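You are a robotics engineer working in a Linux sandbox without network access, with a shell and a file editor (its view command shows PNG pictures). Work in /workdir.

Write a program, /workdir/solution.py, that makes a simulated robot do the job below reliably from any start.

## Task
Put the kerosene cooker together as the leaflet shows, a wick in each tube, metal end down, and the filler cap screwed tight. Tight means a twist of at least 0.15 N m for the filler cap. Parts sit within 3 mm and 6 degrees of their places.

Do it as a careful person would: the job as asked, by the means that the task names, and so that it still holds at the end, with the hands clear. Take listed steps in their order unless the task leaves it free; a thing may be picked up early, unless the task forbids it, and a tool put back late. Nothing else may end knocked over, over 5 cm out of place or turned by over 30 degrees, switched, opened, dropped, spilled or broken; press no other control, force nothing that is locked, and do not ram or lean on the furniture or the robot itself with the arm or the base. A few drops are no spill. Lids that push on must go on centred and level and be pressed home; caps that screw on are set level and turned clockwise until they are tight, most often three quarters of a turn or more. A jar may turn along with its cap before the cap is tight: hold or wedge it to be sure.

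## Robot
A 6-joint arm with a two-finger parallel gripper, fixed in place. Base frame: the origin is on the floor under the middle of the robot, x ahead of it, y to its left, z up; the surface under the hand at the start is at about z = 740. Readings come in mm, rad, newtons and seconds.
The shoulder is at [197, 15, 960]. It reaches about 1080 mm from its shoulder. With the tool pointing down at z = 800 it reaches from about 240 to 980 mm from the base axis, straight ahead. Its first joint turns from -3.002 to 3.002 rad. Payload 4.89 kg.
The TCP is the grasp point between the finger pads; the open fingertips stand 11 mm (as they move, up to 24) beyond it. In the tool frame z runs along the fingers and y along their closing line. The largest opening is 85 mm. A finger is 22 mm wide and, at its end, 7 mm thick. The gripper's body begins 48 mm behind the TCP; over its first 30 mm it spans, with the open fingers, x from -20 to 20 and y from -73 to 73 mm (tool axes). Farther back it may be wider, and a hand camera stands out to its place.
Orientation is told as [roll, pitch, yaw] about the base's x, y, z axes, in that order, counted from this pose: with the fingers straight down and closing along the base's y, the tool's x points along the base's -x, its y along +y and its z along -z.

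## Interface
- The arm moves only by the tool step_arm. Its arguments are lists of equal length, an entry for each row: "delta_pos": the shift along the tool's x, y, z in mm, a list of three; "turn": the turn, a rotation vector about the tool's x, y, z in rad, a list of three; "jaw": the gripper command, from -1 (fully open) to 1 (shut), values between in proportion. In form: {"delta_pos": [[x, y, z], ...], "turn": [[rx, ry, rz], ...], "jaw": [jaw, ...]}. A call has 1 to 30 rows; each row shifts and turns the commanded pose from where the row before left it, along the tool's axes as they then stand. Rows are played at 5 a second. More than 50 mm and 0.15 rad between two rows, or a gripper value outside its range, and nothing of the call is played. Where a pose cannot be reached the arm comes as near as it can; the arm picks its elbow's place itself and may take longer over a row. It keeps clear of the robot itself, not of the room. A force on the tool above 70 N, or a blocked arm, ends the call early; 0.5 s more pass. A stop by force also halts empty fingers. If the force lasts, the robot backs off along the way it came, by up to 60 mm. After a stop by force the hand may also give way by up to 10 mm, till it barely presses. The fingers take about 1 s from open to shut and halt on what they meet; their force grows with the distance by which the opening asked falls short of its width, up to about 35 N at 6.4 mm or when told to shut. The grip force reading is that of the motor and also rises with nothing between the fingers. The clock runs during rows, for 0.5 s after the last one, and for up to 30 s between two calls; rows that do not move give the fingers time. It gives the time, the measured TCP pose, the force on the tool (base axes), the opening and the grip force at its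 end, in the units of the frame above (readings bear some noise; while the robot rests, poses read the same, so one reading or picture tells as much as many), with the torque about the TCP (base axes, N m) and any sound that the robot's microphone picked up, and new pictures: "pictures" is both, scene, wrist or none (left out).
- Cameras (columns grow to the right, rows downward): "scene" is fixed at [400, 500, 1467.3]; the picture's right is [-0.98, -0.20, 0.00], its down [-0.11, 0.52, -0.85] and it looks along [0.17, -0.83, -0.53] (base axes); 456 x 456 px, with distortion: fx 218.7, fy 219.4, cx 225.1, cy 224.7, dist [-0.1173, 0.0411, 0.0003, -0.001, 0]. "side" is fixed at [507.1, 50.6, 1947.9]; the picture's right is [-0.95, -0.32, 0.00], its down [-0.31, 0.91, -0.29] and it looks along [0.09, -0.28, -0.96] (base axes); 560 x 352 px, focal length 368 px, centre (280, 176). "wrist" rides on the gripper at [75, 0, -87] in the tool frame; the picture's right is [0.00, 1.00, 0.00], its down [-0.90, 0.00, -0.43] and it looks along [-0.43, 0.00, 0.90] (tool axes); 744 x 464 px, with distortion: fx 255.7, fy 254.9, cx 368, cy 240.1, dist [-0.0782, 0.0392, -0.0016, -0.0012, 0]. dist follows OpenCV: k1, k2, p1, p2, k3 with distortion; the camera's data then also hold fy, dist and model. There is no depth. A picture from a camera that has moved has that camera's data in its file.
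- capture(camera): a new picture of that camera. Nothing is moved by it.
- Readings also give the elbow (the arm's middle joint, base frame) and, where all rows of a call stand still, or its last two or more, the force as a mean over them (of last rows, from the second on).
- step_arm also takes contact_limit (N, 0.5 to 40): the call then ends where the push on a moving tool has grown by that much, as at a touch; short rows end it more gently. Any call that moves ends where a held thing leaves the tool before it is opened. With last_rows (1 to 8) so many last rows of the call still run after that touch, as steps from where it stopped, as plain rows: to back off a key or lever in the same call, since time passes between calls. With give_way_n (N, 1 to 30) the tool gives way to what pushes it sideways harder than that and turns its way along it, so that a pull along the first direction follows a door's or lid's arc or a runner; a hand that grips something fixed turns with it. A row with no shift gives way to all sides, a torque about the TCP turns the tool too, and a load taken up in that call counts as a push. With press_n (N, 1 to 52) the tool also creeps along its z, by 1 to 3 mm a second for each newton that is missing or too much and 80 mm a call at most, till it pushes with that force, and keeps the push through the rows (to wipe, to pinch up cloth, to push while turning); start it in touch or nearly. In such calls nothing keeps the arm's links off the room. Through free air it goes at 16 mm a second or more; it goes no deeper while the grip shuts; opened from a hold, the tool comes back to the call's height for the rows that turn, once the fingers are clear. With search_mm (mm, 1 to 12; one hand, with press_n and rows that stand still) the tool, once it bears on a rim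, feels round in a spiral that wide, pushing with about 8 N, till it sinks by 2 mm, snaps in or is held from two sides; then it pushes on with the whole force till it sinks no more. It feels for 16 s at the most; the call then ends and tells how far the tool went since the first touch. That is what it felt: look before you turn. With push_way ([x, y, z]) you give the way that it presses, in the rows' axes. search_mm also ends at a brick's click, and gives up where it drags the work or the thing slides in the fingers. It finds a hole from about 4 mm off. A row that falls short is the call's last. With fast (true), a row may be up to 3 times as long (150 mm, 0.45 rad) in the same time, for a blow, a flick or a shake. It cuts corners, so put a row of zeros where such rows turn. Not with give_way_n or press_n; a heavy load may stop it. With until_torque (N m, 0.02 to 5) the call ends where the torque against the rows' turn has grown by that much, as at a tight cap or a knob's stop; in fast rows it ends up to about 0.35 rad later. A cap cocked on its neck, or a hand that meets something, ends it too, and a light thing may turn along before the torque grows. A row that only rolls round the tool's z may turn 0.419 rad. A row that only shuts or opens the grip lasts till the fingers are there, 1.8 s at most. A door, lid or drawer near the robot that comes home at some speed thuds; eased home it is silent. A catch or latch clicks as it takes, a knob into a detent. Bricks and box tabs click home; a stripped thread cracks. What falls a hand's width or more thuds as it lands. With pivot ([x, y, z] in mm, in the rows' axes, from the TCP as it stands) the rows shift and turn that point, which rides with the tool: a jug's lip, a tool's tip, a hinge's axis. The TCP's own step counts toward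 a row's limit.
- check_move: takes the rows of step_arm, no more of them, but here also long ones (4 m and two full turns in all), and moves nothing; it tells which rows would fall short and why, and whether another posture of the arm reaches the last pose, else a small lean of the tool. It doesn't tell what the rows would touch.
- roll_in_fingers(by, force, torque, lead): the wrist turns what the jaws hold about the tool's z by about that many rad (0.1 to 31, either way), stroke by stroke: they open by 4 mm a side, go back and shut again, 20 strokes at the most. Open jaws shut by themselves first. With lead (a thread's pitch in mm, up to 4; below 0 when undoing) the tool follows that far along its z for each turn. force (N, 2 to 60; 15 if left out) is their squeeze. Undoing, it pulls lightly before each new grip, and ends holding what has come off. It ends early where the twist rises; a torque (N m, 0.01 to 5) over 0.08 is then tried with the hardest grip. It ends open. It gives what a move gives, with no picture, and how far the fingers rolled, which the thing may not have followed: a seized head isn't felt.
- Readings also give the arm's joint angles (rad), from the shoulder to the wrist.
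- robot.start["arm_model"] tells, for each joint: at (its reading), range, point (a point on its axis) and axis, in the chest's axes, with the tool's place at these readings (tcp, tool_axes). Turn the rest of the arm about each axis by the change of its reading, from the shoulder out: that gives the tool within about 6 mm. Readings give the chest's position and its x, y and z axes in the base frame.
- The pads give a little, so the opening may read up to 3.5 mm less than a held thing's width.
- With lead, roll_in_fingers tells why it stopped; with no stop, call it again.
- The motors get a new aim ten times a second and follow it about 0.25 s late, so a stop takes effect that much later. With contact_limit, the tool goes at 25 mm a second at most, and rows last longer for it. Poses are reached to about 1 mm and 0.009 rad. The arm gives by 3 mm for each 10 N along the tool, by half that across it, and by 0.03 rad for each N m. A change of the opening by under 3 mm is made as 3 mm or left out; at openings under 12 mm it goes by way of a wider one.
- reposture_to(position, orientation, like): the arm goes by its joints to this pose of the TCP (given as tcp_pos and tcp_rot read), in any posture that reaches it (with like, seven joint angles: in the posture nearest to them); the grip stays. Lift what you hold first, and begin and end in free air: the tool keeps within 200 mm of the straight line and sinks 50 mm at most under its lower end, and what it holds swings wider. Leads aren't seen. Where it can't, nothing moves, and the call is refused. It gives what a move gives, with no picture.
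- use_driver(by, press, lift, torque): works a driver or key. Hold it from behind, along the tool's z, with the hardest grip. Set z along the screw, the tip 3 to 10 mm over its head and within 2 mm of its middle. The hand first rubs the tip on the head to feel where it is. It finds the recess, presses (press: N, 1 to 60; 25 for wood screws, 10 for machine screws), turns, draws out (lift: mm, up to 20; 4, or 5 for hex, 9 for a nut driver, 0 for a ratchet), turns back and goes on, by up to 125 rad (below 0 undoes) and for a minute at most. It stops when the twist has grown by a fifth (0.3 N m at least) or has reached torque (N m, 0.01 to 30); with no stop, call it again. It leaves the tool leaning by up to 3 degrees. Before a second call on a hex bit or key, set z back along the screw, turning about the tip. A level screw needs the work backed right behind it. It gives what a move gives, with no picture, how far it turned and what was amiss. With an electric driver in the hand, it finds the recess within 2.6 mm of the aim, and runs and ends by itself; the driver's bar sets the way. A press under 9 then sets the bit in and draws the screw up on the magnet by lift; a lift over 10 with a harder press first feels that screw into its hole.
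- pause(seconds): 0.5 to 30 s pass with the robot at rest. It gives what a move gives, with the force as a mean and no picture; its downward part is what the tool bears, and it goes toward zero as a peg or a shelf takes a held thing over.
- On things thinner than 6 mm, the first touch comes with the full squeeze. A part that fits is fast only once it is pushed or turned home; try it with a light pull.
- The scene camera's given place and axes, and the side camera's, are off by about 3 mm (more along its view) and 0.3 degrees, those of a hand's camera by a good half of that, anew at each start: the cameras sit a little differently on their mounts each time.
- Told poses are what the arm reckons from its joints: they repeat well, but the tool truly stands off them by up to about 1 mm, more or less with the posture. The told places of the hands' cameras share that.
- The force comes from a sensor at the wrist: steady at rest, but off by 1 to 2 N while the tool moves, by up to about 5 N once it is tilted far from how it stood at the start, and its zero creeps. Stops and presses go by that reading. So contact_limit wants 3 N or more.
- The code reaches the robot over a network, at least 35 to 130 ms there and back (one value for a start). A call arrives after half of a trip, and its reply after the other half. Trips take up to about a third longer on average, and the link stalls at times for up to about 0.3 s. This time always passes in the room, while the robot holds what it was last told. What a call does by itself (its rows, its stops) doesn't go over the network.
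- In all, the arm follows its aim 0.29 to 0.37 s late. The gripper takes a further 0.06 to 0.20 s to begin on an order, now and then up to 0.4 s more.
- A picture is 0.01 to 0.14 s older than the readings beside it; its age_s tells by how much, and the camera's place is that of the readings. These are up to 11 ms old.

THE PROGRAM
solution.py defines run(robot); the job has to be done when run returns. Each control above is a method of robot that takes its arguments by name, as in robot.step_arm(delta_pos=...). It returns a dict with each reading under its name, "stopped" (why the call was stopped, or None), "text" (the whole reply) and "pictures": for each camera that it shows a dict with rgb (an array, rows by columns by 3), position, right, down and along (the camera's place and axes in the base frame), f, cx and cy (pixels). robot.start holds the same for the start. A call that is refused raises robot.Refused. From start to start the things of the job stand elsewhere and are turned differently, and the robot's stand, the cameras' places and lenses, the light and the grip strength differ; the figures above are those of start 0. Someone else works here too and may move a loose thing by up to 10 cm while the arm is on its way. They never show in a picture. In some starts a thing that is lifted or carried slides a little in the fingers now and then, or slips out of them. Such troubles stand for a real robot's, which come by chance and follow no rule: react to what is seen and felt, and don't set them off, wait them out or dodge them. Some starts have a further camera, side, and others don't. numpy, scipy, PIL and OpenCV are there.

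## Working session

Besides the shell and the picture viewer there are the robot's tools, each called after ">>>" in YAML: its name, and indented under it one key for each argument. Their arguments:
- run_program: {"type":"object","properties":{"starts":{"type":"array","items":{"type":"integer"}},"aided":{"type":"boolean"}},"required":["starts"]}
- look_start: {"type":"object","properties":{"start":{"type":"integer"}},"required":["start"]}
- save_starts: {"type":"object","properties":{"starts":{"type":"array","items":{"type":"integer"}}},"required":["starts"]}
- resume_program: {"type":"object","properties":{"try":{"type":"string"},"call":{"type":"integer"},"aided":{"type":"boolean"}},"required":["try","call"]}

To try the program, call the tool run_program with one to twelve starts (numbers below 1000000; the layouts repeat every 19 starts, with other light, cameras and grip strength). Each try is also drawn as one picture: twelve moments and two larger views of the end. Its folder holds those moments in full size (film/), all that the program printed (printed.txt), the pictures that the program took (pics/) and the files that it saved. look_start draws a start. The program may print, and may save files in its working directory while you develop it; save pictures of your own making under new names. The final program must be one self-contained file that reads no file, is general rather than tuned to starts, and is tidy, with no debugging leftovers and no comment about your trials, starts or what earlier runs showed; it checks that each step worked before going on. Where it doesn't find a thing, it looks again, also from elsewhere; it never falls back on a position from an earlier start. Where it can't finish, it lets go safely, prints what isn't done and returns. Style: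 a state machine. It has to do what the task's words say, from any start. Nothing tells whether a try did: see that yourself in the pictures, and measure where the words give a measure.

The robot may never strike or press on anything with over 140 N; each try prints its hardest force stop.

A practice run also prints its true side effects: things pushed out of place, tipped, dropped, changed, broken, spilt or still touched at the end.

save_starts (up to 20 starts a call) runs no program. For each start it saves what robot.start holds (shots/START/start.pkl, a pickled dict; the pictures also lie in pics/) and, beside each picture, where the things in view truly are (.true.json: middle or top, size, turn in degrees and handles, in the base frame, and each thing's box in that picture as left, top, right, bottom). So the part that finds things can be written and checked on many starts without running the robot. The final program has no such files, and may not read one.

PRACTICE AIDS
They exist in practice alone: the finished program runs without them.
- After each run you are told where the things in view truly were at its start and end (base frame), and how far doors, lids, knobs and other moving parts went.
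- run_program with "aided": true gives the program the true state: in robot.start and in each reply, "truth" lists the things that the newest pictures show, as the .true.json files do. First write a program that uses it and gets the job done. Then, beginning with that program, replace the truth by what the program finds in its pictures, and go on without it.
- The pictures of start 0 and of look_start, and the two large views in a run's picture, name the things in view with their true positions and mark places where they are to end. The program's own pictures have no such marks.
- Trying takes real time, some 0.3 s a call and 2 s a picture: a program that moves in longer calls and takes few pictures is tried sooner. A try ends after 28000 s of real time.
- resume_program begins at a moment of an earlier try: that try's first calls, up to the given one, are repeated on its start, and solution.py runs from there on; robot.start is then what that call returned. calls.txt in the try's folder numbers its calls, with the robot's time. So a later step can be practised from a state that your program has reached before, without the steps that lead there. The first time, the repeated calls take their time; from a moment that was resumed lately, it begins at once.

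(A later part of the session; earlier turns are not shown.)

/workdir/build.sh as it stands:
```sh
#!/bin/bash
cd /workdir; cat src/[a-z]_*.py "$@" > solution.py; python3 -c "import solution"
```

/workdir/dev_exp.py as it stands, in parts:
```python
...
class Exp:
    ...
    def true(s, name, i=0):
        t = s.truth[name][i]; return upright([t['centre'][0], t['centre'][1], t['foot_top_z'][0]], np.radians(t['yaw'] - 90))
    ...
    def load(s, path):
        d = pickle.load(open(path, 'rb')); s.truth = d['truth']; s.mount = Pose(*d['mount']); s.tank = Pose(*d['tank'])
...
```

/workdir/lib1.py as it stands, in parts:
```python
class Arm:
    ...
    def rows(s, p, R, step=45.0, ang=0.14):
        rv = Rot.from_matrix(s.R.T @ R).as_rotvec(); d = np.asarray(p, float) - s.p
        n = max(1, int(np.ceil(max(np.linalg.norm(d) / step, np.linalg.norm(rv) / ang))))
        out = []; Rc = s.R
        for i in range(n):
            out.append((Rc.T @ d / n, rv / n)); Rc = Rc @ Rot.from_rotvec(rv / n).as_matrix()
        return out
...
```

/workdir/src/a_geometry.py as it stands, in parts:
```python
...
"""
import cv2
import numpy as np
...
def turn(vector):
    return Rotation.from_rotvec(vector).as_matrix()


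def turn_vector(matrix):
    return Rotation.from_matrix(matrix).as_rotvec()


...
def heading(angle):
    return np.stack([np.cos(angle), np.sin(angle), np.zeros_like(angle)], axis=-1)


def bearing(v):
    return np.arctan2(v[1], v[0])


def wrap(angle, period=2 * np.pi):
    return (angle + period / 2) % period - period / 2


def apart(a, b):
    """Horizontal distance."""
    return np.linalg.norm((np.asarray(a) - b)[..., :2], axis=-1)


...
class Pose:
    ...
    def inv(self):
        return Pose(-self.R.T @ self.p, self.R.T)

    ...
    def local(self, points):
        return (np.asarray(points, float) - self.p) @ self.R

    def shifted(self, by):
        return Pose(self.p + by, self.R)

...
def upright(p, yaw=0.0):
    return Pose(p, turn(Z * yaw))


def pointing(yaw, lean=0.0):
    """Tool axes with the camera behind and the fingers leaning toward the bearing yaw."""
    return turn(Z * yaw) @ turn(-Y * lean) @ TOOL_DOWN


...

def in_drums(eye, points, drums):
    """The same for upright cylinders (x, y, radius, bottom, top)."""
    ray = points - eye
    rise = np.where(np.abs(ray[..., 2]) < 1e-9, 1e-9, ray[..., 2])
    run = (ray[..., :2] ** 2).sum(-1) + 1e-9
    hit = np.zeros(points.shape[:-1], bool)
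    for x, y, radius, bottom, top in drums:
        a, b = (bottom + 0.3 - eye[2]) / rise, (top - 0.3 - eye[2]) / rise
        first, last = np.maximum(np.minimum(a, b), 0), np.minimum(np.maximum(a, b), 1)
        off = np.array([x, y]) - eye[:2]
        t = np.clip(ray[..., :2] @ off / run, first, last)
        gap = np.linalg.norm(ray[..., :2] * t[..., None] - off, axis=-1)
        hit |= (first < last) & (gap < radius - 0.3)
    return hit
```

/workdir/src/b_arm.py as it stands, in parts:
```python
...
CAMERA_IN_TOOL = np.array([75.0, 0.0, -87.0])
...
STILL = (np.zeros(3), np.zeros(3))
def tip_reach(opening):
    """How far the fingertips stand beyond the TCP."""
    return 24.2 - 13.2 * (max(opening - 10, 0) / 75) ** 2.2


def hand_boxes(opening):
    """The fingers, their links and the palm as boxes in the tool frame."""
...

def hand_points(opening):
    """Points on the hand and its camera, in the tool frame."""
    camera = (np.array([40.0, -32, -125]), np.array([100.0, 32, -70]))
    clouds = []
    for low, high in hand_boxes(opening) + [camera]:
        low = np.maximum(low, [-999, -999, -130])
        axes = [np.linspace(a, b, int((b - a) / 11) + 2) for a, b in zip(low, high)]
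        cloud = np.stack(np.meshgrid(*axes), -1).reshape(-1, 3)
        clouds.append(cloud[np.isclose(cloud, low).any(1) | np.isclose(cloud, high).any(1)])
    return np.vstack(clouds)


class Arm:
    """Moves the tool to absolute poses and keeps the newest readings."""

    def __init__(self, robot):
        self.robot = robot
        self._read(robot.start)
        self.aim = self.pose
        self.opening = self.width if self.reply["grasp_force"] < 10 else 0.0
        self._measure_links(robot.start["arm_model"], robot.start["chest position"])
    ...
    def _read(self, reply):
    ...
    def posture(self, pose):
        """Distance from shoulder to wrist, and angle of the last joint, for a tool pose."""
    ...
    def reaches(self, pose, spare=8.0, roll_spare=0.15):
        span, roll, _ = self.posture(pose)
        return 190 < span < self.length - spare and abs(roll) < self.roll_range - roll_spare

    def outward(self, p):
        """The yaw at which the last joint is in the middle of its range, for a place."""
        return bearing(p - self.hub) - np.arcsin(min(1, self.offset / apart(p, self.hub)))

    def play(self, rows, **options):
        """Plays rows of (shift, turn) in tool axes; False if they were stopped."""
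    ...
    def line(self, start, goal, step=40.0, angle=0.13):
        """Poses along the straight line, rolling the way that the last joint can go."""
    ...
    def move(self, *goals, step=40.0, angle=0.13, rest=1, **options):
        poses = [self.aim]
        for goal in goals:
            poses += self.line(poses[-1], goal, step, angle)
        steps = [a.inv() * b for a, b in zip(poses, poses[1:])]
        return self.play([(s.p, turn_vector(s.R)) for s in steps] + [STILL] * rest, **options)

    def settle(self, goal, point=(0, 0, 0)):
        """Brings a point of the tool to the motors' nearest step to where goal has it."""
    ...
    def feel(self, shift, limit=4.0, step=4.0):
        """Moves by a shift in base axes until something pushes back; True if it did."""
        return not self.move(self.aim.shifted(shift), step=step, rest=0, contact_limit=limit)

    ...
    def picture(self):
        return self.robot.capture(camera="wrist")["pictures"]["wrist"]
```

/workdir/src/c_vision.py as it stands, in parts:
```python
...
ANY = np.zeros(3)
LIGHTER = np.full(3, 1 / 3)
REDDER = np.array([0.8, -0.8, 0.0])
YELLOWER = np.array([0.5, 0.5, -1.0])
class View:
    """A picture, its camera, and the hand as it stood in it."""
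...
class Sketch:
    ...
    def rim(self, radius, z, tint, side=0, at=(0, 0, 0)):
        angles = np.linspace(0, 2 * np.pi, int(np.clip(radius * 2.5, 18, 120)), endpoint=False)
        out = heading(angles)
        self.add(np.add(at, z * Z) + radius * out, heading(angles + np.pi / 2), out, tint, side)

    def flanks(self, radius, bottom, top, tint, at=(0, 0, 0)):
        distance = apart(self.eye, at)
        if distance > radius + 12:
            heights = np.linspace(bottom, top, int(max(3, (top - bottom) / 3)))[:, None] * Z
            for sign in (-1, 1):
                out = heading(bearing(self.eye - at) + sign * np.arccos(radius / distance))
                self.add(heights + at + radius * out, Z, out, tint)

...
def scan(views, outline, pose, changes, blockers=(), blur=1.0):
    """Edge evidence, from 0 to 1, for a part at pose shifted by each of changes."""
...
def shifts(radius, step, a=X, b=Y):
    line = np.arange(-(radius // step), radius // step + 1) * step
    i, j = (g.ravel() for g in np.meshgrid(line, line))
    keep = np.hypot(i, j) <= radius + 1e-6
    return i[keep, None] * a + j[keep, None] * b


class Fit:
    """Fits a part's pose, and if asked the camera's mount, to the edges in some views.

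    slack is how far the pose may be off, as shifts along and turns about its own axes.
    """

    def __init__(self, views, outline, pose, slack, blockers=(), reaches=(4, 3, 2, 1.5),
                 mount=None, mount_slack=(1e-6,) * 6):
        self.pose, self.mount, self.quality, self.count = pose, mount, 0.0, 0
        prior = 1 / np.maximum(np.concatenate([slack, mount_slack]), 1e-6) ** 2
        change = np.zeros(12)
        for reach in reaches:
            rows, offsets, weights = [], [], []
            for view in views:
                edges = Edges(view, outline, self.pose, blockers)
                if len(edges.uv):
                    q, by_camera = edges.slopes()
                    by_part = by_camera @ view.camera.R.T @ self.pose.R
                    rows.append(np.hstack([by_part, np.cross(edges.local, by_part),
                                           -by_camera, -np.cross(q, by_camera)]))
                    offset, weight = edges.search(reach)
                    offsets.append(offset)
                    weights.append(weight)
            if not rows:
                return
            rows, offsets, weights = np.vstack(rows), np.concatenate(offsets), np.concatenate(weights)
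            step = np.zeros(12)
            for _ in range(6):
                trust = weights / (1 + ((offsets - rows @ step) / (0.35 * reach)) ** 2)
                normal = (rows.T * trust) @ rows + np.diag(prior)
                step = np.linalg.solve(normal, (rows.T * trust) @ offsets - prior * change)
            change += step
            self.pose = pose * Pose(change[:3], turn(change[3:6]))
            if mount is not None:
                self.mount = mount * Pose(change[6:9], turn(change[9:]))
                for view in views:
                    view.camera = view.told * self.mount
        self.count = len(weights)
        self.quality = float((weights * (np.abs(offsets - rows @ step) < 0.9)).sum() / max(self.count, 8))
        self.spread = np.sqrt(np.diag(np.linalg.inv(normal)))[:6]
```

```bash
cd /workdir && python3 - <<'E'
p='src/a_geometry.py'; s=open(p).read()
i=s.index('def in_drums')
s=s[:i]+'''def drum(radius, bottom, top, bore=0.0, at=(0, 0)):
    """An upright cylinder or tube; parts are modelled as a few of them."""
    return np.array(at[:2], float), radius, bottom, top, bore


def in_drums(eye, points, drums):
    """Whether the sight line from eye to each point passes through one of the drums."""
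    ray = points - eye
    rise = np.where(np.abs(ray[..., 2]) < 1e-9, 1e-9, ray[..., 2])
    run = (ray[..., :2] ** 2).sum(-1) + 1e-9
    hit = np.zeros(points.shape[:-1], bool)
    for at, radius, bottom, top, bore in drums:
        a, b = (bottom + 0.4 - eye[2]) / rise, (top - 0.4 - eye[2]) / rise
        first, last = np.maximum(np.minimum(a, b), 0), np.minimum(np.maximum(a, b), 1)
        nearest = np.clip(ray[..., :2] @ (at - eye[:2]) / run, first, last)
        gaps = [apart(ray[..., :2] * t[..., None], at - eye[:2]) for t in (nearest, first, last)]
        hit |= (first < last) & (gaps[0] < radius - 0.4) & (np.maximum(*gaps[1:]) > bore + 0.4)
    return hit


def from_drums(points, drums):
    """Distance of each point from the nearest of the drums, below zero inside."""
    least = np.full(points.shape[:-1], np.inf)
    for at, radius, bottom, top, bore in drums:
        out = apart(points[..., :2], at)
        side = np.maximum(out - radius, bore - out) if bore else out - radius
        end = np.maximum(points[..., 2] - top, bottom - points[..., 2])
        least = np.minimum(least, np.where((side > 0) & (end > 0), np.hypot(side, end),
                                           np.maximum(side, end)))
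    return least


'''
open(p,'w').write(s)

p='src/c_vision.py'; s=open(p).read()
s=s.replace('''    slack is how far the pose may be off, as shifts along and turns about its own axes.
''','''    slack is how far the pose may be off, as shifts along and turns about the axes of
    the frame about (the part's own if left out).
''')
s=s.replace('''                 mount=None, mount_slack=(1e-6,) * 6):
''','''                 about=None, mount=None, mount_slack=(0,) * 6):
        about = about or pose
''')
s=s.replace('''                    by_part = by_camera @ view.camera.R.T @ self.pose.R
                    rows.append(np.hstack([by_part, np.cross(edges.local, by_part),
''','''                    by_part = by_camera @ view.camera.R.T @ about.R
                    rows.append(np.hstack([by_part, np.cross(about.local(edges.points), by_part),
''')
s=s.replace("self.pose = pose * Pose(change[:3], turn(change[3:6]))","self.pose = about * Pose(change[:3], turn(change[3:6])) * about.inv() * pose")
open(p,'w').write(s)

p='src/b_arm.py'; s=open(p).read()
i=s.index('def hand_points'); j=s.index('class Arm')
s=s[:i]+'''def hand_points(opening):
    """Points on the hand and its camera, in the tool frame."""
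    camera = (np.array([40.0, -32, -125]), np.array([100.0, 32, -70]))
    clouds = []
    for low, high in hand_boxes(opening) + [camera]:
        axes = [np.linspace(a, b, int((b - a) / 13) + 2) for a, b in zip(low, high)]
        cloud = np.stack(np.meshgrid(*axes), -1).reshape(-1, 3)
        clouds.append(cloud[np.isclose(cloud, low).any(1) | np.isclose(cloud, high).any(1)])
    return np.vstack(clouds)


'''+s[j:]
open(p,'w').write(s)
E
cat > src/d_parts.py <<'E'
# ---------------------------------------------------------------- the parts

TUBES = [36 * heading(np.radians(30 + 60 * k)) + 96 * Z for k in range(6)]
SOCKETS = [100 * heading(np.radians(60 + 120 * k)) + 75 * Z for k in range(3)]
NECK = np.array([98.0, 0.0, 100.0])
RING_HOLES = [100 * heading(np.radians(60 + 120 * k)) for k in range(3)]


def tank_outline(sketch):
    sketch.rim(121.5, 48.5, -REDDER, side=-1)
    sketch.rim(66, 95, REDDER)
    sketch.rim(10.2, 0, LIGHTER, at=NECK)
    sketch.rim(13.5, 0, ANY, side=-1, at=NECK)
    for socket in SOCKETS:
        sketch.rim(6.9, 0, X, at=socket)
    for tube in TUBES:
        sketch.rim(8, 0.5, -YELLOWER, at=tube)
        sketch.rim(5.55, -0.3, Y, at=tube)


def strainer_outline(sketch):
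    sketch.rim(13, 29, -YELLOWER, side=-1)
    sketch.rim(13, 27, -YELLOWER, side=1)
    sketch.rim(7.5, 29, ANY)


def cap_outline(sketch):
    sketch.rim(17.2, 16, -YELLOWER, side=-1)
    sketch.rim(17.2, 0, -YELLOWER, side=1)


def wick_outline(sketch):
    sketch.rim(5, 62, -Z, side=-1)
    sketch.rim(5, 62, ANY, side=1)
    sketch.rim(5, 12, -LIGHTER, side=1)
    sketch.flanks(5, 14, 60, ANY)


def sleeve_outline(radius, height):
    def outline(sketch):
        sketch.rim(radius, height, ANY)
        sketch.rim(radius, 0, ANY, side=1)
        sketch.flanks(radius, 4, height - 4, ANY)
    return outline


def leg_outline(sketch):
    sketch.rim(6.5, 142, ANY, side=-1)
    sketch.rim(11.7, 19, LIGHTER)
    sketch.flanks(6.5, 32, 138, ANY)


def ring_outline(sketch):
    sketch.rim(68, 3, REDDER, side=1)
    sketch.rim(68, 1, REDDER, side=-1)
    sketch.rim(117.2, 18, -REDDER, side=-1)
    sketch.rim(117.2, 0, -REDDER, side=1)
    for hole in RING_HOLES:
        sketch.rim(5, 3, REDDER, at=hole)


def grate_outline(sketch):
    for radius, tint, top_side in ((67, LIGHTER, -1), (60, -LIGHTER, 1)):
        sketch.rim(radius, 10.6, tint, side=top_side)
        sketch.rim(radius, 0, tint, side=-top_side)
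    for k in range(4):
        along, across = heading(k * np.pi / 2), heading((k + 1) * np.pi / 2)
        for z, side in ((28, -1), (11.5, 1)):
            for sign in (-1, 1):
                face = z * Z + sign * 3.5 * across
                sketch.line(face + 28 * along, face + 54 * along, sign * across, LIGHTER, side)
                sketch.line(face + 72 * along, face + 85 * along, sign * across, LIGHTER, side)
            for sign, radius in ((-1, 25.5), (1, 87.7)):
                end = z * Z + radius * along
                sketch.line(end - 2 * across, end + 2 * across, sign * along, LIGHTER, side)


@dataclass
class Kind:
    """What is known of a kind of part: its looks and bulk, how to hold it, where it goes."""
    name: str
    outline: object
    drums: list
    turns: int = 36             # the turns about its axis in which it looks the same
    sway: float = 0.0           # how far it may lean where it stands
    holds: tuple = ()           # (place of the fingertips, yaw of the tool) in its frame
    leans: tuple = (0.0,)       # leans of the tool with which it may be held
    width: float = 0.0          # between the fingers
    opening: float = 0.0        # to take it
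    release: float = 0.0        # to let it go
    seats: tuple = ()           # its places in the tank's frame
    entry: float = 0.0          # from this height over its seat on, it may touch something
    guided: float = 0.0         # from this height down, it can only slide home

    @property
    def height(self):
        return max(d[3] for d in self.drums)

    @property
    def radius(self):
        return max(np.linalg.norm(d[0]) + d[1] for d in self.drums)

    def grips(self):
        """Pairs of lean and tool pose in the part's frame."""
        for tips, yaw in self.holds:
            for lean in self.leans:
                axes = pointing(yaw, lean)
                yield lean, Pose(tips - axes[:, 2] * tip_reach(self.width), axes)

    def points(self):
        """Points on its surface."""
        return np.vstack([np.append(at, z) + radius * heading(np.linspace(0, 6.28, int(radius / 3) + 4))
                          for at, radius, bottom, top, _ in self.drums
                          for z in np.linspace(bottom, top, int((top - bottom) / 25) + 2)])


def either_wall(radius, z):
    return tuple(((0, side * radius, z), 0.0) for side in (-1, 1))


TANK = Kind("tank", tank_outline,
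            [drum(121.5, 0, 48), drum(100, 48, 58), drum(66, 89, 95), drum(26, 95, 103),
             drum(46, 95, 103, 43), drum(61, 95, 103, 58), drum(13.5, 50, 99.5, at=NECK)]
            + [drum(10, 50, 74.5, at=socket) for socket in SOCKETS], turns=1)
STRAINER = Kind("strainer", strainer_outline, [drum(9, 0, 27), drum(13, 27, 29)],
                holds=(((0, 0, 23), 0.0),), width=24.4, opening=42, release=36,
                seats=(Pose(NECK - 26 * Z),), entry=26, guided=16)
CAP = Kind("filler cap", cap_outline, [drum(17.2, 0, 16)],
           holds=(((0, 0, 5), 0.0),), width=34.8, opening=52, release=44,
           seats=(Pose(NECK - 5 * Z),), entry=8, guided=2.5)
WICK = Kind("wick", wick_outline, [drum(5, 0, 62)], sway=0.02,
            holds=(((0, 0, 51), 0.0),), leans=(0.0, 0.2, 0.4, -0.2), width=10, opening=24, release=18,
            seats=tuple(Pose(tube - 41 * Z) for tube in TUBES), entry=41, guided=30)
INNER = Kind("inner sleeve", sleeve_outline(28, 84), [drum(28, 0, 84)],
             holds=(((0, 0, 58), 0.0),), leans=(0.0, 0.3), width=56, opening=76, release=68,
             seats=(Pose(95 * Z),), entry=22, guided=3)
OUTER = Kind("outer sleeve", sleeve_outline(49, 80), [drum(49, 0, 80, 47)],
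             holds=either_wall(48, 62), width=3, opening=24, release=11,
             seats=(Pose(95 * Z),), entry=84, guided=3)
SHIELD = Kind("heat shield", sleeve_outline(64, 90), [drum(64, 0, 90, 62)],
              holds=either_wall(63, 76), width=3, opening=24, release=9,
              seats=(Pose(95 * Z),), entry=84, guided=3)
LEG = Kind("leg", leg_outline, [drum(6.5, 0, 142), drum(11.7, 18, 19.5), drum(4, 142, 156)], sway=0.02,
           holds=(((0, 0, 108), 0.0),), leans=(0.0, 0.25, 0.5), width=13, opening=30, release=24,
           seats=tuple(Pose(socket - 18 * Z) for socket in SOCKETS), entry=18, guided=8)
RING = Kind("top ring", ring_outline, [drum(117.2, 0, 3, 68), drum(117.2, 3, 18, 113)], turns=3,
            holds=tuple((115 * heading(a) + 4.5 * Z, a + side * np.pi / 2)
                        for a in np.radians([-40, -20, 0, 20, 40]) for side in (-1, 1)),
            width=4, opening=26, release=16, seats=(Pose(199 * Z),), entry=14, guided=5)
GRATE = Kind("grate", grate_outline,
             [drum(67, 0, 10.6, 60)] + [drum(3.5, 11, 28, at=r * heading(k * np.pi / 2))
                                        for k in range(4) for r in range(29, 86, 7)], turns=4,
             holds=(((40, 0, 12.5), 0.0), ((40, 0, 12.5), np.pi)), leans=(0.0, 0.3),
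             width=7, opening=26, release=20, seats=(upright(191 * Z, np.pi / 4),), entry=11, guided=4)
WICK_HOLDER = Kind("wick holder", None, [drum(26, -6, 20)])
LEG_HOLDER = Kind("leg holder", None, [drum(31, -10, 18)])
LEAFLET_ORDER = [STRAINER, CAP] + [WICK] * 6 + [INNER, OUTER, SHIELD] + [LEG] * 3 + [RING, GRATE]


E
cat > src/e_bench.py <<'E'
# ---------------------------------------------------------------- the bench and moves over it

WRIST_RADIUS = 55.0


class Thing:
    def __init__(self, kind, pose):
        self.kind, self.pose = kind, pose
        self.seat = None


def spun(pose, kind):
    """The poses in which a part looks the same as in this one."""
    return [pose * upright(np.zeros(3), 2 * np.pi * k / kind.turns) for k in range(kind.turns)]


class Bench:
    """Where everything stands, and the choice of grips and ways that keep clear of it."""

    def __init__(self, arm):
        self.arm, self.things, self.tank = arm, [], None

    def loose(self, kind):
        return [t for t in self.things if t.kind is kind and t.seat is None]

    def move_tank(self, pose):
        self.tank.pose = pose
        for thing in self.things:
            if thing.seat is not None:
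                thing.pose = pose * thing.seat

    def blockers(self, without=None):
        return [(t.pose, t.kind.drums) for t in self.things if t is not without and t.kind.outline]

    def gaps(self, tools, cloud, without):
        """For each tool pose, the distance of the hand and wrist from each thing near it."""
        points = np.array([tool.at(cloud) for tool in tools])
        wrists = np.array([self.arm.posture(tool)[2] for tool in tools])
        gaps = [points[..., 2].min(1) - self.tank.pose.p[2] + 12]
        for thing in self.things:
            if thing is not without:
                near = apart(points, thing.pose.p) < thing.kind.radius + 45 + 160 * thing.pose.tilt
                hand = np.full(near.shape, 45.0)
                hand[near] = from_drums(thing.pose.local(points[near]), thing.kind.drums)
                wrist = from_drums(thing.pose.local(wrists), thing.kind.drums) - WRIST_RADIUS
                gaps.append(np.minimum(hand.min(1), wrist.min(1)))
        return np.array(gaps).T

    def costs(self, tools, rise, cloud, without):
        """How awkward each tool pose is, with the way straight down to it from rise above."""
        costs = np.full(len(tools), np.inf)
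        able = [k for k, tool in enumerate(tools)
                if self.arm.reaches(tool) and self.arm.reaches(tool.shifted(rise * Z))]
        if able:
            low, high = (self.gaps([tools[k].shifted(z * Z) for k in able], cloud, without)
                         for z in (0, rise))
            squeeze = np.maximum(20 - np.minimum(low, high), 0)
            rolls = np.array([self.arm.posture(tools[k])[1] for k in able])
            costs[able] = (squeeze ** 2).sum(1) + 6 * rolls ** 2
        return costs

    def seat_costs(self, part, seats, held):
        """How awkward it is to set a held part into each of these seats (tank frame)."""
        kind = part.kind
        tools = [self.tank.pose * seat * held.inv() for seat in seats]
        costs = self.costs(tools, kind.entry + HOVER, hand_points(kind.release), part)
        if kind in (WICK, LEG):
            for k, (seat, tool) in enumerate(zip(seats, tools)):
                eye = tool.at(CAMERA_IN_TOOL) + (kind.entry + HOVER) * Z
                mouth = (self.tank.pose * seat).p[None] + (kind.entry + 10) * Z
                costs[k] += 60 * any(in_drums(pose.local(eye), pose.local(mouth), drums)[0]
                                     for pose, drums in self.blockers(part))
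        return costs

    def choose_grip(self, part, seat):
        """The best grip that suits both places, as (cost, the part's pose for it, grip)."""
        kind, best = part.kind, (np.inf, None, None)
        poses, seats = spun(part.pose, kind), spun(seat, kind)
        for lean, grip in kind.grips():
            if 100 * abs(lean) < best[0]:
                take = self.costs([pose * grip for pose in poses], hover_over(kind, grip),
                                  hand_points(kind.opening), part)
                cost = 100 * abs(lean) + take.min() + self.seat_costs(part, seats, grip.inv()).min()
                if cost < best[0]:
                    best = cost, poses[take.argmin()], grip
        return best

    def within_reach(self, tool, z):
        """Ways from a tool pose up to the height z: straight up, then inward where it must."""
        low, top = tool, Pose([*tool.p[:2], max(z, tool.p[2])], tool.R)
        while low.p[2] < top.p[2] - 5 and self.arm.reaches(low.shifted(5 * Z), roll_spare=0):
            low = low.shifted(5 * Z)
        while self.arm.posture(top)[0] > self.arm.length - 10:
            top = top.shifted(-5 * heading(bearing(top.p - self.arm.hub)))
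        return [low, top]

    def route(self, goal, cloud, without=None):
        """Waypoints to goal over everything on the way, and the least gap along them."""
        start, best = self.arm.aim, (None, -np.inf)
        lowest = min((pose.at(cloud) - pose.p)[:, 2].min() for pose in (start, goal))
        floor = self.tank.pose.p[2] + 120 - lowest
        for z in floor + np.arange(0, 200, 20):
            way = self.within_reach(start, z) + self.within_reach(goal, z)[::-1]
            poses = way[:1] + [p for a, b in zip(way, way[1:]) for p in self.arm.line(a, b, 20, 0.2)]
            gap = self.gaps(poses, cloud, without).min()
            if gap > best[1] + 2:
                best = way + [goal], gap
            if gap > 25:
                break
        return best


HOVER = 14.0


def hover_over(kind, grip):
    """How far the hand stands over its grip while it looks at the part."""
    return kind.height + 20 - grip.at(tip_reach(kind.width) * Z)[2]


E
cat > src/g_job.py <<'E'
# ---------------------------------------------------------------- the job

IN_HAND_SLACK = (2.0, 0.5, 2.0, 0.02, 0.04, 0.02)


class Job:
    """The state machine: each state is a method that returns the next one."""

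    def __init__(self, robot):
        self.arm = Arm(robot)
        self.bench = Bench(self.arm)
        self.mount = Pose()
        self.to_do = list(LEAFLET_ORDER)
        self.part = self.grip = self.held = self.seat = None

    def run(self):
        state = self.survey
        while state:
            state = state()

    def look(self):
        return View(self.arm.picture(), self.mount, self.arm.pose, self.arm.width)

    def travel(self, goal):
        cloud = hand_points(max(self.arm.width, self.arm.opening))
        if self.held:
            cloud = np.vstack([cloud, self.held.at(self.part.kind.points())])
        way, gap = self.bench.route(goal, cloud, self.part if self.held else None)
        self.log("route", gap=gap, z=way[1].p[2])
        return self.arm.move(*way, rest=2)

    def calibrate(self):
        arm, tank, views = self.arm, self.bench.tank, []
        for height, rolls in ((270, (1.57, -1.57)), (170, (-1.7, 0, 1.7))):
            for roll in rolls:
                goal = Pose(tank.pose.p + height * Z, pointing(arm.outward(tank.pose.p) + roll))
                self.travel(goal)
                views.append(self.look())
        changes = shifts(6, 1)
        pose = tank.pose.shifted(changes[scan(views, tank_outline, tank.pose, changes).argmax()])
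        fit = Fit(views, tank_outline, pose, (5, 5, 1, 0.002, 0.002, 0.05), [(pose, TANK.drums)],
                  (6, 4, 3, 2, 1.5, 1.5), mount=self.mount, mount_slack=(2, 2, 2, 0.004, 0.004, 0.004))
        self.mount = fit.mount
        self.bench.move_tank(upright(fit.pose.p, fit.pose.yaw))
        self.log("calibrate", fit=fit, thing=tank)
        return self.choose

    def choose(self):
        if not self.to_do:
            return None
        kind, bench, hub = self.to_do[0], self.bench, self.arm.hub
        taken = [t.seat.p for t in bench.things if t.kind is kind and t.seat is not None]
        free = [s for s in kind.seats if all(apart(s.p, p) > 10 for p in taken)]
        self.seat = max(free, key=lambda s: apart(bench.tank.pose.at(s.p), hub))
        self.part = min(bench.loose(kind), key=lambda t: apart(t.pose.p, hub))
        cost, self.part.pose, self.grip = bench.choose_grip(self.part, self.seat)
        self.log("choose " + kind.name, cost=cost, lean=np.arccos(-self.grip.R[2, 2]),
                 roll=self.arm.posture(self.part.pose * self.grip)[1])
        return self.approach

    def approach(self):
        kind = self.part.kind
        self.arm.opening = kind.opening
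        self.travel((self.part.pose * self.grip).shifted(hover_over(kind, self.grip) * Z))
        return self.locate

    def locate(self):
        part, kind, view = self.part, self.part.kind, self.look()
        changes, blockers = shifts(7, 0.7), self.bench.blockers(part)
        pose = part.pose.shifted(changes[scan([view], kind.outline, part.pose, changes, blockers).argmax()])
        slack = (3, 3, 0.4, kind.sway, kind.sway, 0.05 * (kind.turns < 36))
        fit = Fit([view], kind.outline, pose, slack, blockers + [(pose, kind.drums)], (3, 2, 1.5))
        self.log("locate", fit=fit, thing=part)
        if self.moved(part):
            return self.choose
        part.pose = fit.pose
        return self.grasp

    def grasp(self):
        arm, kind = self.arm, self.part.kind
        goal = self.part.pose * self.grip
        over = Pose([*goal.p[:2], arm.aim.p[2]], goal.R)
        arm.move(over)
        arm.settle(over, tip_reach(kind.width) * Z)
        touched = arm.feel(goal.p - over.p, 5)
        self.log("down", err=arm.pose.p - goal.p, touched=touched)
        arm.grip(0)
        self.held = arm.pose.inv() * self.part.pose
        self.held.p[1] = self.grip.inv().p[1]
        self.log("shut")
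        return self.carry

    def carry(self):
        bench, kind = self.bench, self.part.kind
        seats = spun(self.seat, kind)
        costs = bench.seat_costs(self.part, seats, self.held)
        if kind is CAP:
            costs = [abs(self.arm.posture(bench.tank.pose * s * self.held.inv())[1] + 2.7) for s in seats]
        self.seat = seats[np.argmin(costs)]
        self.travel(self.over_seat(kind.entry + HOVER))
        self.log("carried", cost=min(costs), roll=self.arm.posture(self.arm.pose)[1])
        return self.aim

    def over_seat(self, height):
        return (self.bench.tank.pose * self.seat).shifted(height * Z) * self.held.inv()

    def aim(self):
        arm, bench, part, kind, view = self.arm, self.bench, self.part, self.part.kind, self.look()
        part.pose = arm.pose * self.held
        fit = Fit([view], kind.outline, part.pose, IN_HAND_SLACK, [(part.pose, kind.drums)],
                  about=arm.pose * Pose((tip_reach(kind.width) - 6) * Z))
        self.log("in hand", fit=fit, thing=part, frame=arm.pose)
        part.pose = fit.pose
        self.held = arm.pose.inv() * part.pose
        fit = Fit([view], tank_outline, bench.tank.pose, (1.5, 1.5, 0.5, 0, 0, 0.005), bench.blockers())
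        self.log("tank", fit=fit, thing=bench.tank)
        bench.move_tank(fit.pose)
        goal = self.over_seat(kind.entry + 5)
        arm.move(goal)
        arm.settle(goal, self.held.p)
        return self.insert

    def height_over_seat(self):
        return (self.bench.tank.pose * self.seat).local((self.arm.pose * self.held).p)

    def insert(self):
        arm, kind = self.arm, self.part.kind
        for limit in (4, 8):
            touched = arm.feel(-(self.height_over_seat()[2] + 4) * Z, limit)
            self.log("lowered", off=self.height_over_seat(), touched=touched)
            if self.height_over_seat()[2] < 2.5:
                break
        if self.height_over_seat()[2] > kind.guided:
            self.look()
            arm.play([STILL] * 3, press_n=8, search_mm=3, push_way=list(arm.pose.R.T @ -Z))
            self.log("searched", off=self.height_over_seat(), text=arm.reply["text"][-420:])
        return self.screw if kind is CAP else self.release

    def screw(self):
        arm = self.arm
        for _ in range(2):
            arm._read(arm.robot.roll_in_fingers(by=20, force=20, torque=0.3, lead=2.3))
            arm.aim = arm.pose
            self.log("rolled", off=self.height_over_seat(), text=arm.reply["text"])
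            break
        arm.grip(0)
        self.log("regrip")
        for _ in range(12):
            arm.play([(np.zeros(3), 0.03 * Z), STILL, STILL])
            self.log("twist", roll=arm.posture(arm.pose)[1])
            if arm.torque[2] > 0.35:
                break
        return self.release

    def release(self):
        arm, part, kind = self.arm, self.part, self.part.kind
        arm.grip(kind.release)
        self.log("opened")
        part.seat = self.seat if kind is not CAP else self.seat.shifted(-4.5 * Z)
        part.pose = self.bench.tank.pose * part.seat
        self.held = None
        arm.move(self.bench.within_reach(arm.aim, arm.aim.p[2] + hover_over(kind, self.grip))[0], rest=2)
        return self.check

    def check(self):
        part, kind = self.part, self.part.kind
        fit = Fit([self.look()], kind.outline, part.pose, (2, 2, 2, 0.03, 0.03, 0.05 * (kind.turns < 36)),
                  self.bench.blockers())
        self.log("check", fit=fit, thing=part)
        self.to_do.pop(0)
        return self.choose


E
sed -i 's/^import cv2$/from dataclasses import dataclass\n\nimport cv2/' src/a_geometry.py
sed -i 's/^@dataclass$/@dataclass(eq=False)/' src/d_parts.py
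cat > dev_aid.py <<'E'
import pickle, os, time
np.set_printoptions(precision=2, suppress=True, linewidth=200)
NAMES = {'stove tank': TANK, 'fuel strainer': STRAINER, 'filler cap': CAP, 'stove wick': WICK, 'inner burner sleeve': INNER,
         'outer burner sleeve': OUTER, 'heat shield': SHIELD, 'stove leg': LEG, 'top ring': RING, 'pot grate': GRATE}
KINDS = {k.name: k for k in list(NAMES.values()) + [WICK_HOLDER, LEG_HOLDER]}
def true_pose(t): return upright([t['centre'][0], t['centre'][1], t['foot_top_z'][0]], np.radians(t['yaw'] - 90))
class Spy:
    def __init__(s, robot): s.r = robot; s.start = robot.start; s.n = 0; s.truth = robot.start.get('truth', []); s.t = 0
    def __getattr__(s, k):
        def f(**kw):
            r = getattr(s.r, k)(**kw); s.n += 1; s.t = r.get('time_s', s.t)
            if k == 'capture': s.truth = r.get('truth', [])
            if r.get('stopped') and 'force on the tool changed' not in r['stopped']: print('   !! call', s.n, k, r['stopped'])
            for key in r:
                if 'sound' in key or 'heard' in key: print('   !! sound', s.n, r[key])
            return r
        return f
class Dev(Job):
    def __init__(s, robot):
        s.spy = Spy(robot); Job.__init__(s, s.spy); s.records = []
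    def look(s):
        pic = s.arm.picture(); a = s.arm
        s.records.append(dict(n=s.spy.n, pic=pic, tool=(a.pose.p, a.pose.R), width=a.width, truth=s.spy.truth, state=s.dump()))
        return View(pic, s.mount, a.pose, a.width)
    def dump(s):
        P = lambda p: None if p is None else (p.p.copy(), p.R.copy())
        T = s.bench.things
        return dict(things=[(t.kind.name, P(t.pose), P(t.seat)) for t in T], mount=P(s.mount), to_do=[k.name for k in s.to_do],
                    part=T.index(s.part) if s.part in T else None, grip=P(s.grip), held=P(s.held), seat=P(s.seat))
    def restore(s, d):
        P = lambda p: None if p is None else Pose(*p)
        for n, p, seat in d['things']:
            t = Thing(KINDS[n], P(p)); t.seat = P(seat); s.bench.things.append(t)
            if n == 'tank': s.bench.tank = t
        s.mount = P(d['mount']); s.to_do = [KINDS[n] for n in d['to_do']]; s.grip = P(d['grip']); s.held = P(d['held']); s.seat = P(d['seat'])
        s.part = None if d['part'] is None else s.bench.things[d['part']]
    def nearest(s, thing, pose=None):
        c = (pose or thing.pose).at(thing.kind.height / 2 * Z)
        L = [t for t in s.spy.truth if NAMES.get(t['name']) is thing.kind]
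        return min(L, key=lambda t: np.linalg.norm(t['centre'] - c)) if L else None
    def log(s, tag, fit=None, thing=None, frame=None, **kw):
        a = s.arm; out = f'{s.spy.n:4d} {s.spy.t:6.1f} {tag}'
        if fit is not None:
            R = frame.R if frame else np.eye(3)
            out += f' q {fit.quality:.2f} n {fit.count} d {(fit.pose.p - thing.pose.p) @ R} r {np.degrees(turn_vector(fit.pose.R @ thing.pose.R.T)) @ R}'
            t = s.nearest(thing, fit.pose)
            if t: out += f" | true-fit {t['centre'] - fit.pose.at(thing.kind.height / 2 * Z)} tilt {t['tilt']} ({np.degrees(fit.pose.tilt):.1f}) z {t['foot_top_z']}"
            if t and thing.kind.turns < 36: out += f" dyaw {np.degrees(wrap(np.radians(t['yaw'] - 90) - fit.pose.yaw, 2 * np.pi / thing.kind.turns)):.1f}"
        elif not tag.startswith(('choose', 'route')):
            out += f' p {a.pose.p} F {a.force} T {a.torque} w {a.width}'
        for k, v in kw.items(): out += f' {k} {np.round(v, 2) if not isinstance(v, (str, bool)) else v}'
        print(out, flush=True)
    def survey(s):
        a = s.arm; seen = []
        for p in ([450, -450, 1100], [650, -200, 1100], [750, 50, 1100]):
            a.move(Pose(p, pointing(a.outward(np.array(p, float))))); s.look()
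            seen += [t for t in s.spy.truth if t['name'] in NAMES and not any(u['name'] == t['name'] and apart(u['centre'], t['centre']) < 5 for u in seen)]
        for t in seen:
            th = Thing(NAMES[t['name']], true_pose(t)); s.bench.things.append(th)
            if th.kind is TANK: s.bench.tank = th
            if th.kind in (WICK, LEG): s.bench.things.append(Thing(WICK_HOLDER if th.kind is WICK else LEG_HOLDER, th.pose))
        print(sorted(t['name'] for t in seen))
        s.to_do = [k for k in s.to_do if k.name not in SKIP]
        return s.calibrate
    def moved(s, part):
        t = s.nearest(part)
        if t and apart(t['centre'], part.pose.p) > 8:
            print('   !! MOVED', t, part.pose.p); part.pose = true_pose(t); return True
    def finish(s):
        for r in s.records:
            cv2.imwrite('v%03d.png' % r['n'], r['pic']['rgb'][..., ::-1]) if False else None
            r['pic'] = {k: v for k, v in r['pic'].items() if k != 'rgb'}
        pickle.dump(s.records, open('records.pkl', 'wb'))
SKIP = []
def run(robot):
    j = Dev(robot)
    try: j.run()
    finally: j.finish()
E
./build.sh dev_aid.py; cat > /tmp/plan.py <<'E'
import sys; sys.path.insert(0,'/workdir')
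import pickle,json,glob,time
from solution import *
class R: pass
for s in map(int,sys.argv[1:]):
    r=R(); r.start=pickle.load(open(f'shots/{s}/start.pkl','rb')); j=Dev(r); seen=[]
    for f in glob.glob(f'shots/{s}/pics/*.true.json'):
        d=json.load(open(f)); d=d if isinstance(d,list) else d['things']
        seen+=[t for t in d if t['name'] in NAMES and not any(u['name']==t['name'] and apart(u['centre'],t['centre'])<5 for u in seen)]
    for t in seen:
        th=Thing(NAMES[t['name']],true_pose(t)); j.bench.things.append(th)
        if th.kind is TANK: j.bench.tank=th
        if th.kind in (WICK, LEG): j.bench.things.append(Thing(WICK_HOLDER if th.kind is WICK else LEG_HOLDER, th.pose))
    print('=====',s)
    while j.to_do:
        k=j.to_do[0]
        if j.bench.loose(k):
            t0=time.time(); j.choose(); seats=spun(j.seat,k); c=j.bench.seat_costs(j.part,seats,j.grip.inv()); j.seat=seats[c.argmin()]; j.held=j.grip.inv()
            g=j.part.pose*j.grip; j.arm.aim=g
            cloud=np.vstack([hand_points(k.width),j.held.at(k.points())]); way,gap=j.bench.route(j.over_seat(k.entry+HOVER),cloud,j.part)
            print('      pick gap %.1f place gap %.1f route gap %.1f z %.0f  roll %.1f  %.1fs'%(j.bench.gaps([g],hand_points(k.opening),j.part).min(), j.bench.gaps([j.over_seat(0)],hand_points(k.release),j.part).min(),gap,way[1].p[2],j.arm.posture(j.over_seat(0))[1],time.time()-t0))
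            j.part.seat=j.seat; j.part.pose=j.bench.tank.pose*j.seat
        j.to_do.pop(0)
E
python3 /tmp/plan.py 17 8
```

```text
===== 17
   0    0.0 choose strainer cost 240.32 lean 0.0 roll 0.07
      pick gap 26.0 place gap 4.5 route gap 39.5 z 927  roll -0.1  0.4s
   0    0.0 choose filler cap cost 249.85 lean 0.0 roll 0.02
      pick gap 19.5 place gap 8.7 route gap 34.3 z 908  roll -0.1  0.4s
   0    0.0 choose wick cost 293.45 lean 0.0 roll -1.18
      pick gap 20.2 place gap 3.1 route gap 32.1 z 955  roll -0.4  1.3s
   0    0.0 choose wick cost 303.54 lean 0.0 roll -0.95
      pick gap 18.8 place gap 3.1 route gap 29.0 z 955  roll -1.3  1.3s
   0    0.0 choose wick cost 294.19 lean 0.0 roll -1.07
      pick gap 20.6 place gap 3.1 route gap 34.8 z 955  roll 0.5  1.4s
   0    0.0 choose wick cost 286.55 lean 0.0 roll 0.03
      pick gap 31.3 place gap 3.1 route gap 31.7 z 955  roll -0.3  1.4s
   0    0.0 choose inner sleeve cost 0.08 lean 0.0 roll -0.08
      pick gap 45.0 place gap 39.0 route gap 39.1 z 978  roll 0.1  0.4s
   0    0.0 choose outer sleeve cost 342.27 lean 0.0 roll 0.06
      pick gap 45.0 place gap 1.5 route gap 41.0 z 1046  roll 0.0  0.6s
   0    0.0 choose heat shield cost 346.46 lean 0.0 roll 0.03
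      pick gap 45.0 place gap 1.5 route gap 41.0 z 1060  roll -0.0  0.7s
   0    0.0 choose leg cost 1.56 lean 0.0 roll -0.5
      pick gap 20.8 place gap 25.8 route gap 35.9 z 1092  roll 0.1  0.7s
   0    0.0 choose leg cost 6.78 lean 0.0 roll -0.46
      pick gap 21.2 place gap 19.5 route gap 25.1 z 992  roll 0.9  0.5s
   0    0.0 choose leg cost 3.84 lean 0.0 roll -0.06
      pick gap 45.0 place gap 19.5 route gap 31.5 z 1092  roll -0.8  0.7s
   0    0.0 choose top ring cost 10.97 lean 0.0 roll 0.02
      pick gap 16.9 place gap 39.6 route gap 27.0 z 1009  roll -0.3  0.5s
   0    0.0 choose grate cost 40.34 lean 0.0 roll -0.56
      pick gap 24.9 place gap 14.0 route gap 43.0 z 1037  roll -0.7  0.5s
===== 8
   0    0.0 choose strainer cost 245.45 lean 0.0 roll -0.87
      pick gap 19.2 place gap 4.5 route gap 39.5 z 927  roll 0.1  0.3s
   0    0.0 choose filler cap cost 252.6 lean 0.0 roll 0.04
      pick gap 19.5 place gap 8.6 route gap 34.3 z 908  roll -0.6  0.3s
   0    0.0 choose wick cost 292.7 lean 0.0 roll -1.2
      pick gap 20.4 place gap 3.1 route gap 32.1 z 955  roll 0.1  1.0s
   0    0.0 choose wick cost 292.19 lean 0.0 roll 0.07
      pick gap 31.3 place gap 3.1 route gap 31.7 z 955  roll 1.0  1.1s
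   0    0.0 choose inner sleeve cost 0.9 lean 0.0 roll -0.38
      pick gap 24.2 place gap 40.0 route gap 39.3 z 978  roll -0.1  0.3s
   0    0.0 choose outer sleeve cost 342.25 lean 0.0 roll -0.03
      pick gap 45.0 place gap 1.5 route gap 41.0 z 1046  roll -0.0  0.5s
   0    0.0 choose heat shield cost 346.47 lean 0.0 roll 0.04
      pick gap 45.0 place gap 1.5 route gap 41.0 z 1060  roll 0.0  0.5s
   0    0.0 choose leg cost 88.21 lean 0.25 roll -0.28
      pick gap 21.6 place gap 18.6 route gap 26.2 z 1051  roll -0.4  0.7s
   0    0.0 choose leg cost 10.0 lean 0.0 roll -0.4
      pick gap 20.9 place gap 19.5 route gap 27.3 z 1092  roll 1.2  0.6s
   0    0.0 choose leg cost 25.94 lean 0.25 roll -0.02
      pick gap 45.0 place gap 20.6 route gap 25.1 z 991  roll 0.4  0.5s
   0    0.0 choose top ring cost 24.1 lean 0.0 roll 1.12
      pick gap 16.9 place gap 39.6 route gap 27.0 z 1009  roll 1.1  0.4s
   0    0.0 choose grate cost 40.48 lean 0.0 roll 0.6
      pick gap 24.9 place gap 14.0 route gap 43.0 z 1037  roll -0.6  0.4s
```

>>> run_program:
  starts: [17,8]
  aided: true

```text
start 17: the program crashed; ended at 57 s after 32 calls; force stops 0; side effects: none; picture: runs/009_start17/film.png
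truly, at the start (base frame, mm): stove tank middle [622.0, -260.0, 791.0], turned -132.0 degrees; stove wick middle [653.0, 8.0, 777.0], turned -134.0 degrees; stove wick middle [629.0, -16.0, 777.0], turned -134.0 degrees; stove wick middle [605.0, -41.0, 777.0], turned -134.0 degrees; stove wick middle [582.0, -65.0, 777.0], turned -134.0 degrees; inner burner sleeve middle [511.0, -440.0, 782.0], turned -142.0 degrees; outer burner sleeve middle [377.0, -401.0, 780.0], turned 4.0 degrees; heat shield middle [294.0, -546.0, 785.0], turned -128.0 degrees; stove leg middle [784.0, 177.0, 828.0], turned -133.0 degrees; stove leg middle [753.0, 145.0, 828.0], turned -133.0 degrees; stove leg middle [723.0, 112.0, 828.0], turned -133.0 degrees; top ring middle [850.0, -59.0, 749.0], turned -124.0 degrees; pot grate middle [556.0, -637.0, 754.0], turned 152.0 degrees; fuel strainer middle [515.0, -55.0, 754.0], turned 52.0 degrees; filler cap middle [505.0, -127.0, 748.0], turned -44.0 degrees; leg holder middle [753.0, 145.0, 754.0], turned -43.0 degrees
truly, at the end (base frame, mm): stove tank middle [622.0, -260.0, 791.0], turned -132.0 degrees; stove wick middle [700.0, 57.0, 777.0], turned -134.0 degrees; stove wick middle [677.0, 32.0, 777.0], turned -134.0 degrees; stove wick middle [653.0, 8.0, 777.0], turned -134.0 degrees; stove wick middle [629.0, -16.0, 777.0], turned -134.0 degrees; stove wick middle [605.0, -41.0, 777.0], turned -134.0 degrees; stove wick middle [582.0, -65.0, 777.0], turned -134.0 degrees; inner burner sleeve middle [511.0, -440.0, 782.0], turned -142.0 degrees; outer burner sleeve middle [377.0, -401.0, 780.0], turned 4.0 degrees; heat shield middle [294.0, -546.0, 785.0], turned -128.0 degrees; stove leg middle [784.0, 177.0, 828.0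], turned -133.0 degrees; stove leg middle [753.0, 145.0, 828.0], turned -133.0 degrees; stove leg middle [723.0, 112.0, 828.0], turned -133.0 degrees; top ring middle [850.0, -59.0, 749.0], turned -124.0 degrees; pot grate middle [556.0, -637.0, 754.0], turned 152.0 degrees; fuel strainer middle [550.0, -195.0, 828.0], turned 48.0 degrees
', 'inner burner sleeve', 'outer burner sleeve', 'pot grate', 'stove leg', 'stove leg', 'stove leg', 'stove tank', 'stove wick', 'stove wick', 'stove wick', 'stove wick', 'stove wick', 'stove wick', 'top ring']
   6    9.6 route gap 45.0 z 1100.0
   8   13.4 route gap 45.0 z 1010.0
  11   21.1 route gap 45.0 z 1010.0
  13   23.6 route gap 45.0 z 910.0
  15   28.4 route gap 45.0 z 910.0
  17   33.2 calibrate q 0.91 n 2551 d [0. 0. 0.] r [0.02 0.05 0.  ] | true-fit [ 1.34 -0.88 -0.22] tilt 0 (0.1) z [740.0, 843.0] dyaw 0.4
  17   33.2 choose strainer cost 240.31 lean 0.0 roll 0.07
  17   33.2 route gap 34.14 z 910.0
  19   39.0 locate q 0.56 n 50 d [-0.94  1.41 -0.01] r [-0. -0. -0.] | true-fit [ 0.94 -1.41 -0.49] tilt 0 (0.0) z [740.0, 769.0]
  23   44.4 down p [514.8 -53.2 787.5] F [-0.3 -0.4  0.6] T [ 0.03 -0.04  0.04] w 42.2 err [0.74 0.39 0.66] touched False
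  24   46.1 shut p [514.8 -53.2 787.5] F [-0.2 -0.7  0.5] T [ 0.08 -0.03  0.03] w 25.5
  24   46.1 route gap 39.5 z 927.26
  25   49.5 carried p [ 549.1 -193.   901.5] F [-0.5 -0.2  0.5] T [ 0.04 -0.08  0.01] w 25.5 cost 242.38 roll -0.08
  26   49.5 in hand q 0.69 n 41 d [-0.72  0.33 -0.96] r [-0.01 -1.22  0.01] | true-fit [ 0.89 -1.14 -0.44] tilt 0 (1.2) z [854.0, 883.0]
  26   49.5 tank q 0.87 n 119 d [ 0.15 -0.39  0.06] r [ 0.    0.   -0.08] | true-fit [ 1.23 -0.51 -0.28] tilt 0 (0.0) z [740.0, 843.0] dyaw 0.5
  28   53.2 lowered p [ 549.2 -193.8  863.5] F [-0.3 -0.9  1.1] T [ 0.04 -0.05  0.  ] w 25.5 off [0.32 0.19 3.17] touched True
  29   54.3 lowered p [ 549.1 -194.   863.5] F [-0.4 -0.6  1.6] T [ 0.05 -0.06  0.02] w 25.5 off [ 0.34 -0.04  3.17] touched True
  30   55.6 opened p [ 549.1 -194.   863.5] F [-0.2 -0.7  0.4] T [ 0.08 -0.05  0.01] w 35.9
  32   56.9 check q 0.43 n 50 d [ 0.25 -0.17  0.79] r [-0.18 -0.    0.  ] | true-fit [ 1.28 -1.55 -1.07] tilt 0 (0.2) z [814.0, 843.0]
Traceback (most recent call last):
  File "solution.py", line 1010, in run
    try: j.run()
         ~~~~~^^
  File "solution.py", line 779, in run
    state = state()
  File "solution.py", line 815, in choose
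    self.part = min(bench.loose(kind), key=lambda t: apart(t.pose.p, hub))
                ~~~^^^^^^^^^^^^^^^^^^^^^^^^^^^^^^^^^^^^^^^^^^^^^^^^^^^^^^^
ValueError: min() iterable argument is empty

start 8: the program crashed; ended at 53 s after 31 calls; force stops 0; side effects: none; picture: runs/009_start8/film.png
truly, at the start (base frame, mm): stove tank middle [839.0, -223.0, 791.0], turned 148.0 degrees; stove wick middle [718.0, -38.0, 777.0], turned -129.0 degrees; stove wick middle [697.0, -64.0, 777.0], turned -129.0 degrees; inner burner sleeve middle [614.0, -304.0, 782.0], turned -39.0 degrees; outer burner sleeve middle [514.0, -354.0, 780.0], turned -45.0 degrees; heat shield middle [411.0, -461.0, 785.0], turned -115.0 degrees; stove leg middle [950.0, 181.0, 828.0], turned -136.0 degrees; stove leg middle [918.0, 150.0, 828.0], turned -136.0 degrees; stove leg middle [886.0, 119.0, 828.0], turned -136.0 degrees; top ring middle [1077.0, 12.0, 749.0], turned 166.0 degrees; pot grate middle [612.0, -626.0, 754.0], turned -4.0 degrees; fuel strainer middle [661.0, -118.0, 754.0], turned -44.0 degrees; filler cap middle [625.0, -177.0, 748.0], turned -43.0 degrees; wick holder middle [751.0, 2.0, 753.0], turned -129.0 degrees
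truly, at the end (base frame, mm): stove tank middle [839.0, -223.0, 791.0], turned 148.0 degrees; stove wick middle [805.0, 67.0, 777.0], turned -129.0 degrees; stove wick middle [783.0, 41.0, 777.0], turned -129.0 degrees; stove wick middle [762.0, 15.0, 777.0], turned -129.0 degrees; stove wick middle [740.0, -11.0, 777.0], turned -129.0 degrees; stove wick middle [718.0, -38.0, 777.0], turned -129.0 degrees; stove wick middle [697.0, -64.0, 777.0], turned -129.0 degrees; inner burner sleeve middle [614.0, -304.0, 782.0], turned -39.0 degrees; outer burner sleeve middle [514.0, -354.0, 780.0], turned -45.0 degrees; heat shield middle [411.0, -461.0, 785.0], turned -115.0 degrees; stove leg middle [950.0, 181.0, 828.0], turned -136.0 degrees; stove leg middle [918.0, 150.0, 828.0], turned -136.0 degrees; stove leg middle [886.0, 119.0, 828.0], turned -136.0 degrees; top ring middle [1077.0, 12.0, 749.0], turned 166.0 degrees; pot grate middle [612.0, -626.0, 754.0], turned -4.0 degrees; fuel strainer middle [891.0, -141.0, 828.0], turned -89.0 degrees
', 'inner burner sleeve', 'outer burner sleeve', 'pot grate', 'stove leg', 'stove leg', 'stove leg', 'stove tank', 'stove wick', 'stove wick', 'stove wick', 'stove wick', 'stove wick', 'stove wick', 'top ring']
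   6    7.7 route gap 45.0 z 1100.0
   8   11.7 route gap 45.0 z 1010.0
  11   19.3 route gap 45.0 z 1010.0
  13   21.8 route gap 45.0 z 910.0
  15   26.5 route gap 45.0 z 910.0
  17   31.3 calibrate q 0.89 n 2565 d [0. 0. 0.] r [0.04 0.06 0.  ] | true-fit [-0.92  0.83 -0.3 ] tilt 0 (0.1) z [740.0, 843.0] dyaw 0.1
  17   31.3 choose strainer cost 245.45 lean 0.0 roll -0.87
  17   31.3 route gap 34.87 z 910.0
  19   35.8 locate q 0.73 n 50 d [ 0.18 -0.53  0.06] r [ 0. -0.  0.] | true-fit [-0.18  0.53 -0.56] tilt 0 (0.0) z [740.0, 769.0]
  21   39.0 down p [ 661.4 -118.1  787.7] F [-0.7  0.4  0.8] T [-0.06 -0.12  0.01] w 42.0 err [0.22 0.43 0.79] touched False
  22   40.6 shut p [ 661.3 -118.1  787.8] F [0.  0.2 0.7] T [-0.03 -0.02  0.01] w 24.0
  22   40.6 route gap 39.5 z 927.56
  23   44.6 carried p [ 892.3 -140.6  902. ] F [-0.2 -0.2  0.4] T [ 0.02 -0.04  0.  ] w 24.0 cost 240.21 roll 0.05
  24   44.6 in hand q 0.46 n 32 d [-0.75 -0.18 -0.74] r [-0.03 -0.17  0.  ] | true-fit [-0.6  -0.15 -0.5 ] tilt 0 (0.2) z [854.0, 883.0]
  24   44.6 tank q 0.77 n 402 d [ 0.36 -0.13 -0.06] r [-0.   -0.    0.04] | true-fit [-1.23  0.91 -0.25] tilt 0 (0.0) z [740.0, 843.0] dyaw 0.0
  27   49.4 lowered p [ 891.5 -140.5  863.4] F [0.  0.5 0.7] T [-0.1  -0.02  0.01] w 24.0 off [-0.35 -0.04  2.65] touched True
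  28   50.6 lowered p [ 891.4 -140.6  863.4] F [0.1 0.7 0.9] T [-0.11 -0.02  0.01] w 24.0 off [-0.4  -0.17  2.65] touched True
  29   52.0 opened p [ 891.4 -140.6  863.4] F [-0.1  0.4  0.3] T [-0.06 -0.04  0.01] w 36.0
  31   53.3 check q 0.42 n 47 d [-0.37 -0.65  0.43] r [ 0.19 -0.21  0.  ] | true-fit [-0.76  0.51 -0.68] tilt 0 (0.3) z [814.0, 843.0]
Traceback (most recent call last):
  File "solution.py", line 1010, in run
    try: j.run()
         ~~~~~^^
  File "solution.py", line 779, in run
    state = state()
  File "solution.py", line 815, in choose
    self.part = min(bench.loose(kind), key=lambda t: apart(t.pose.p, hub))
                ~~~^^^^^^^^^^^^^^^^^^^^^^^^^^^^^^^^^^^^^^^^^^^^^^^^^^^^^^^
ValueError: min() iterable argument is empty
```

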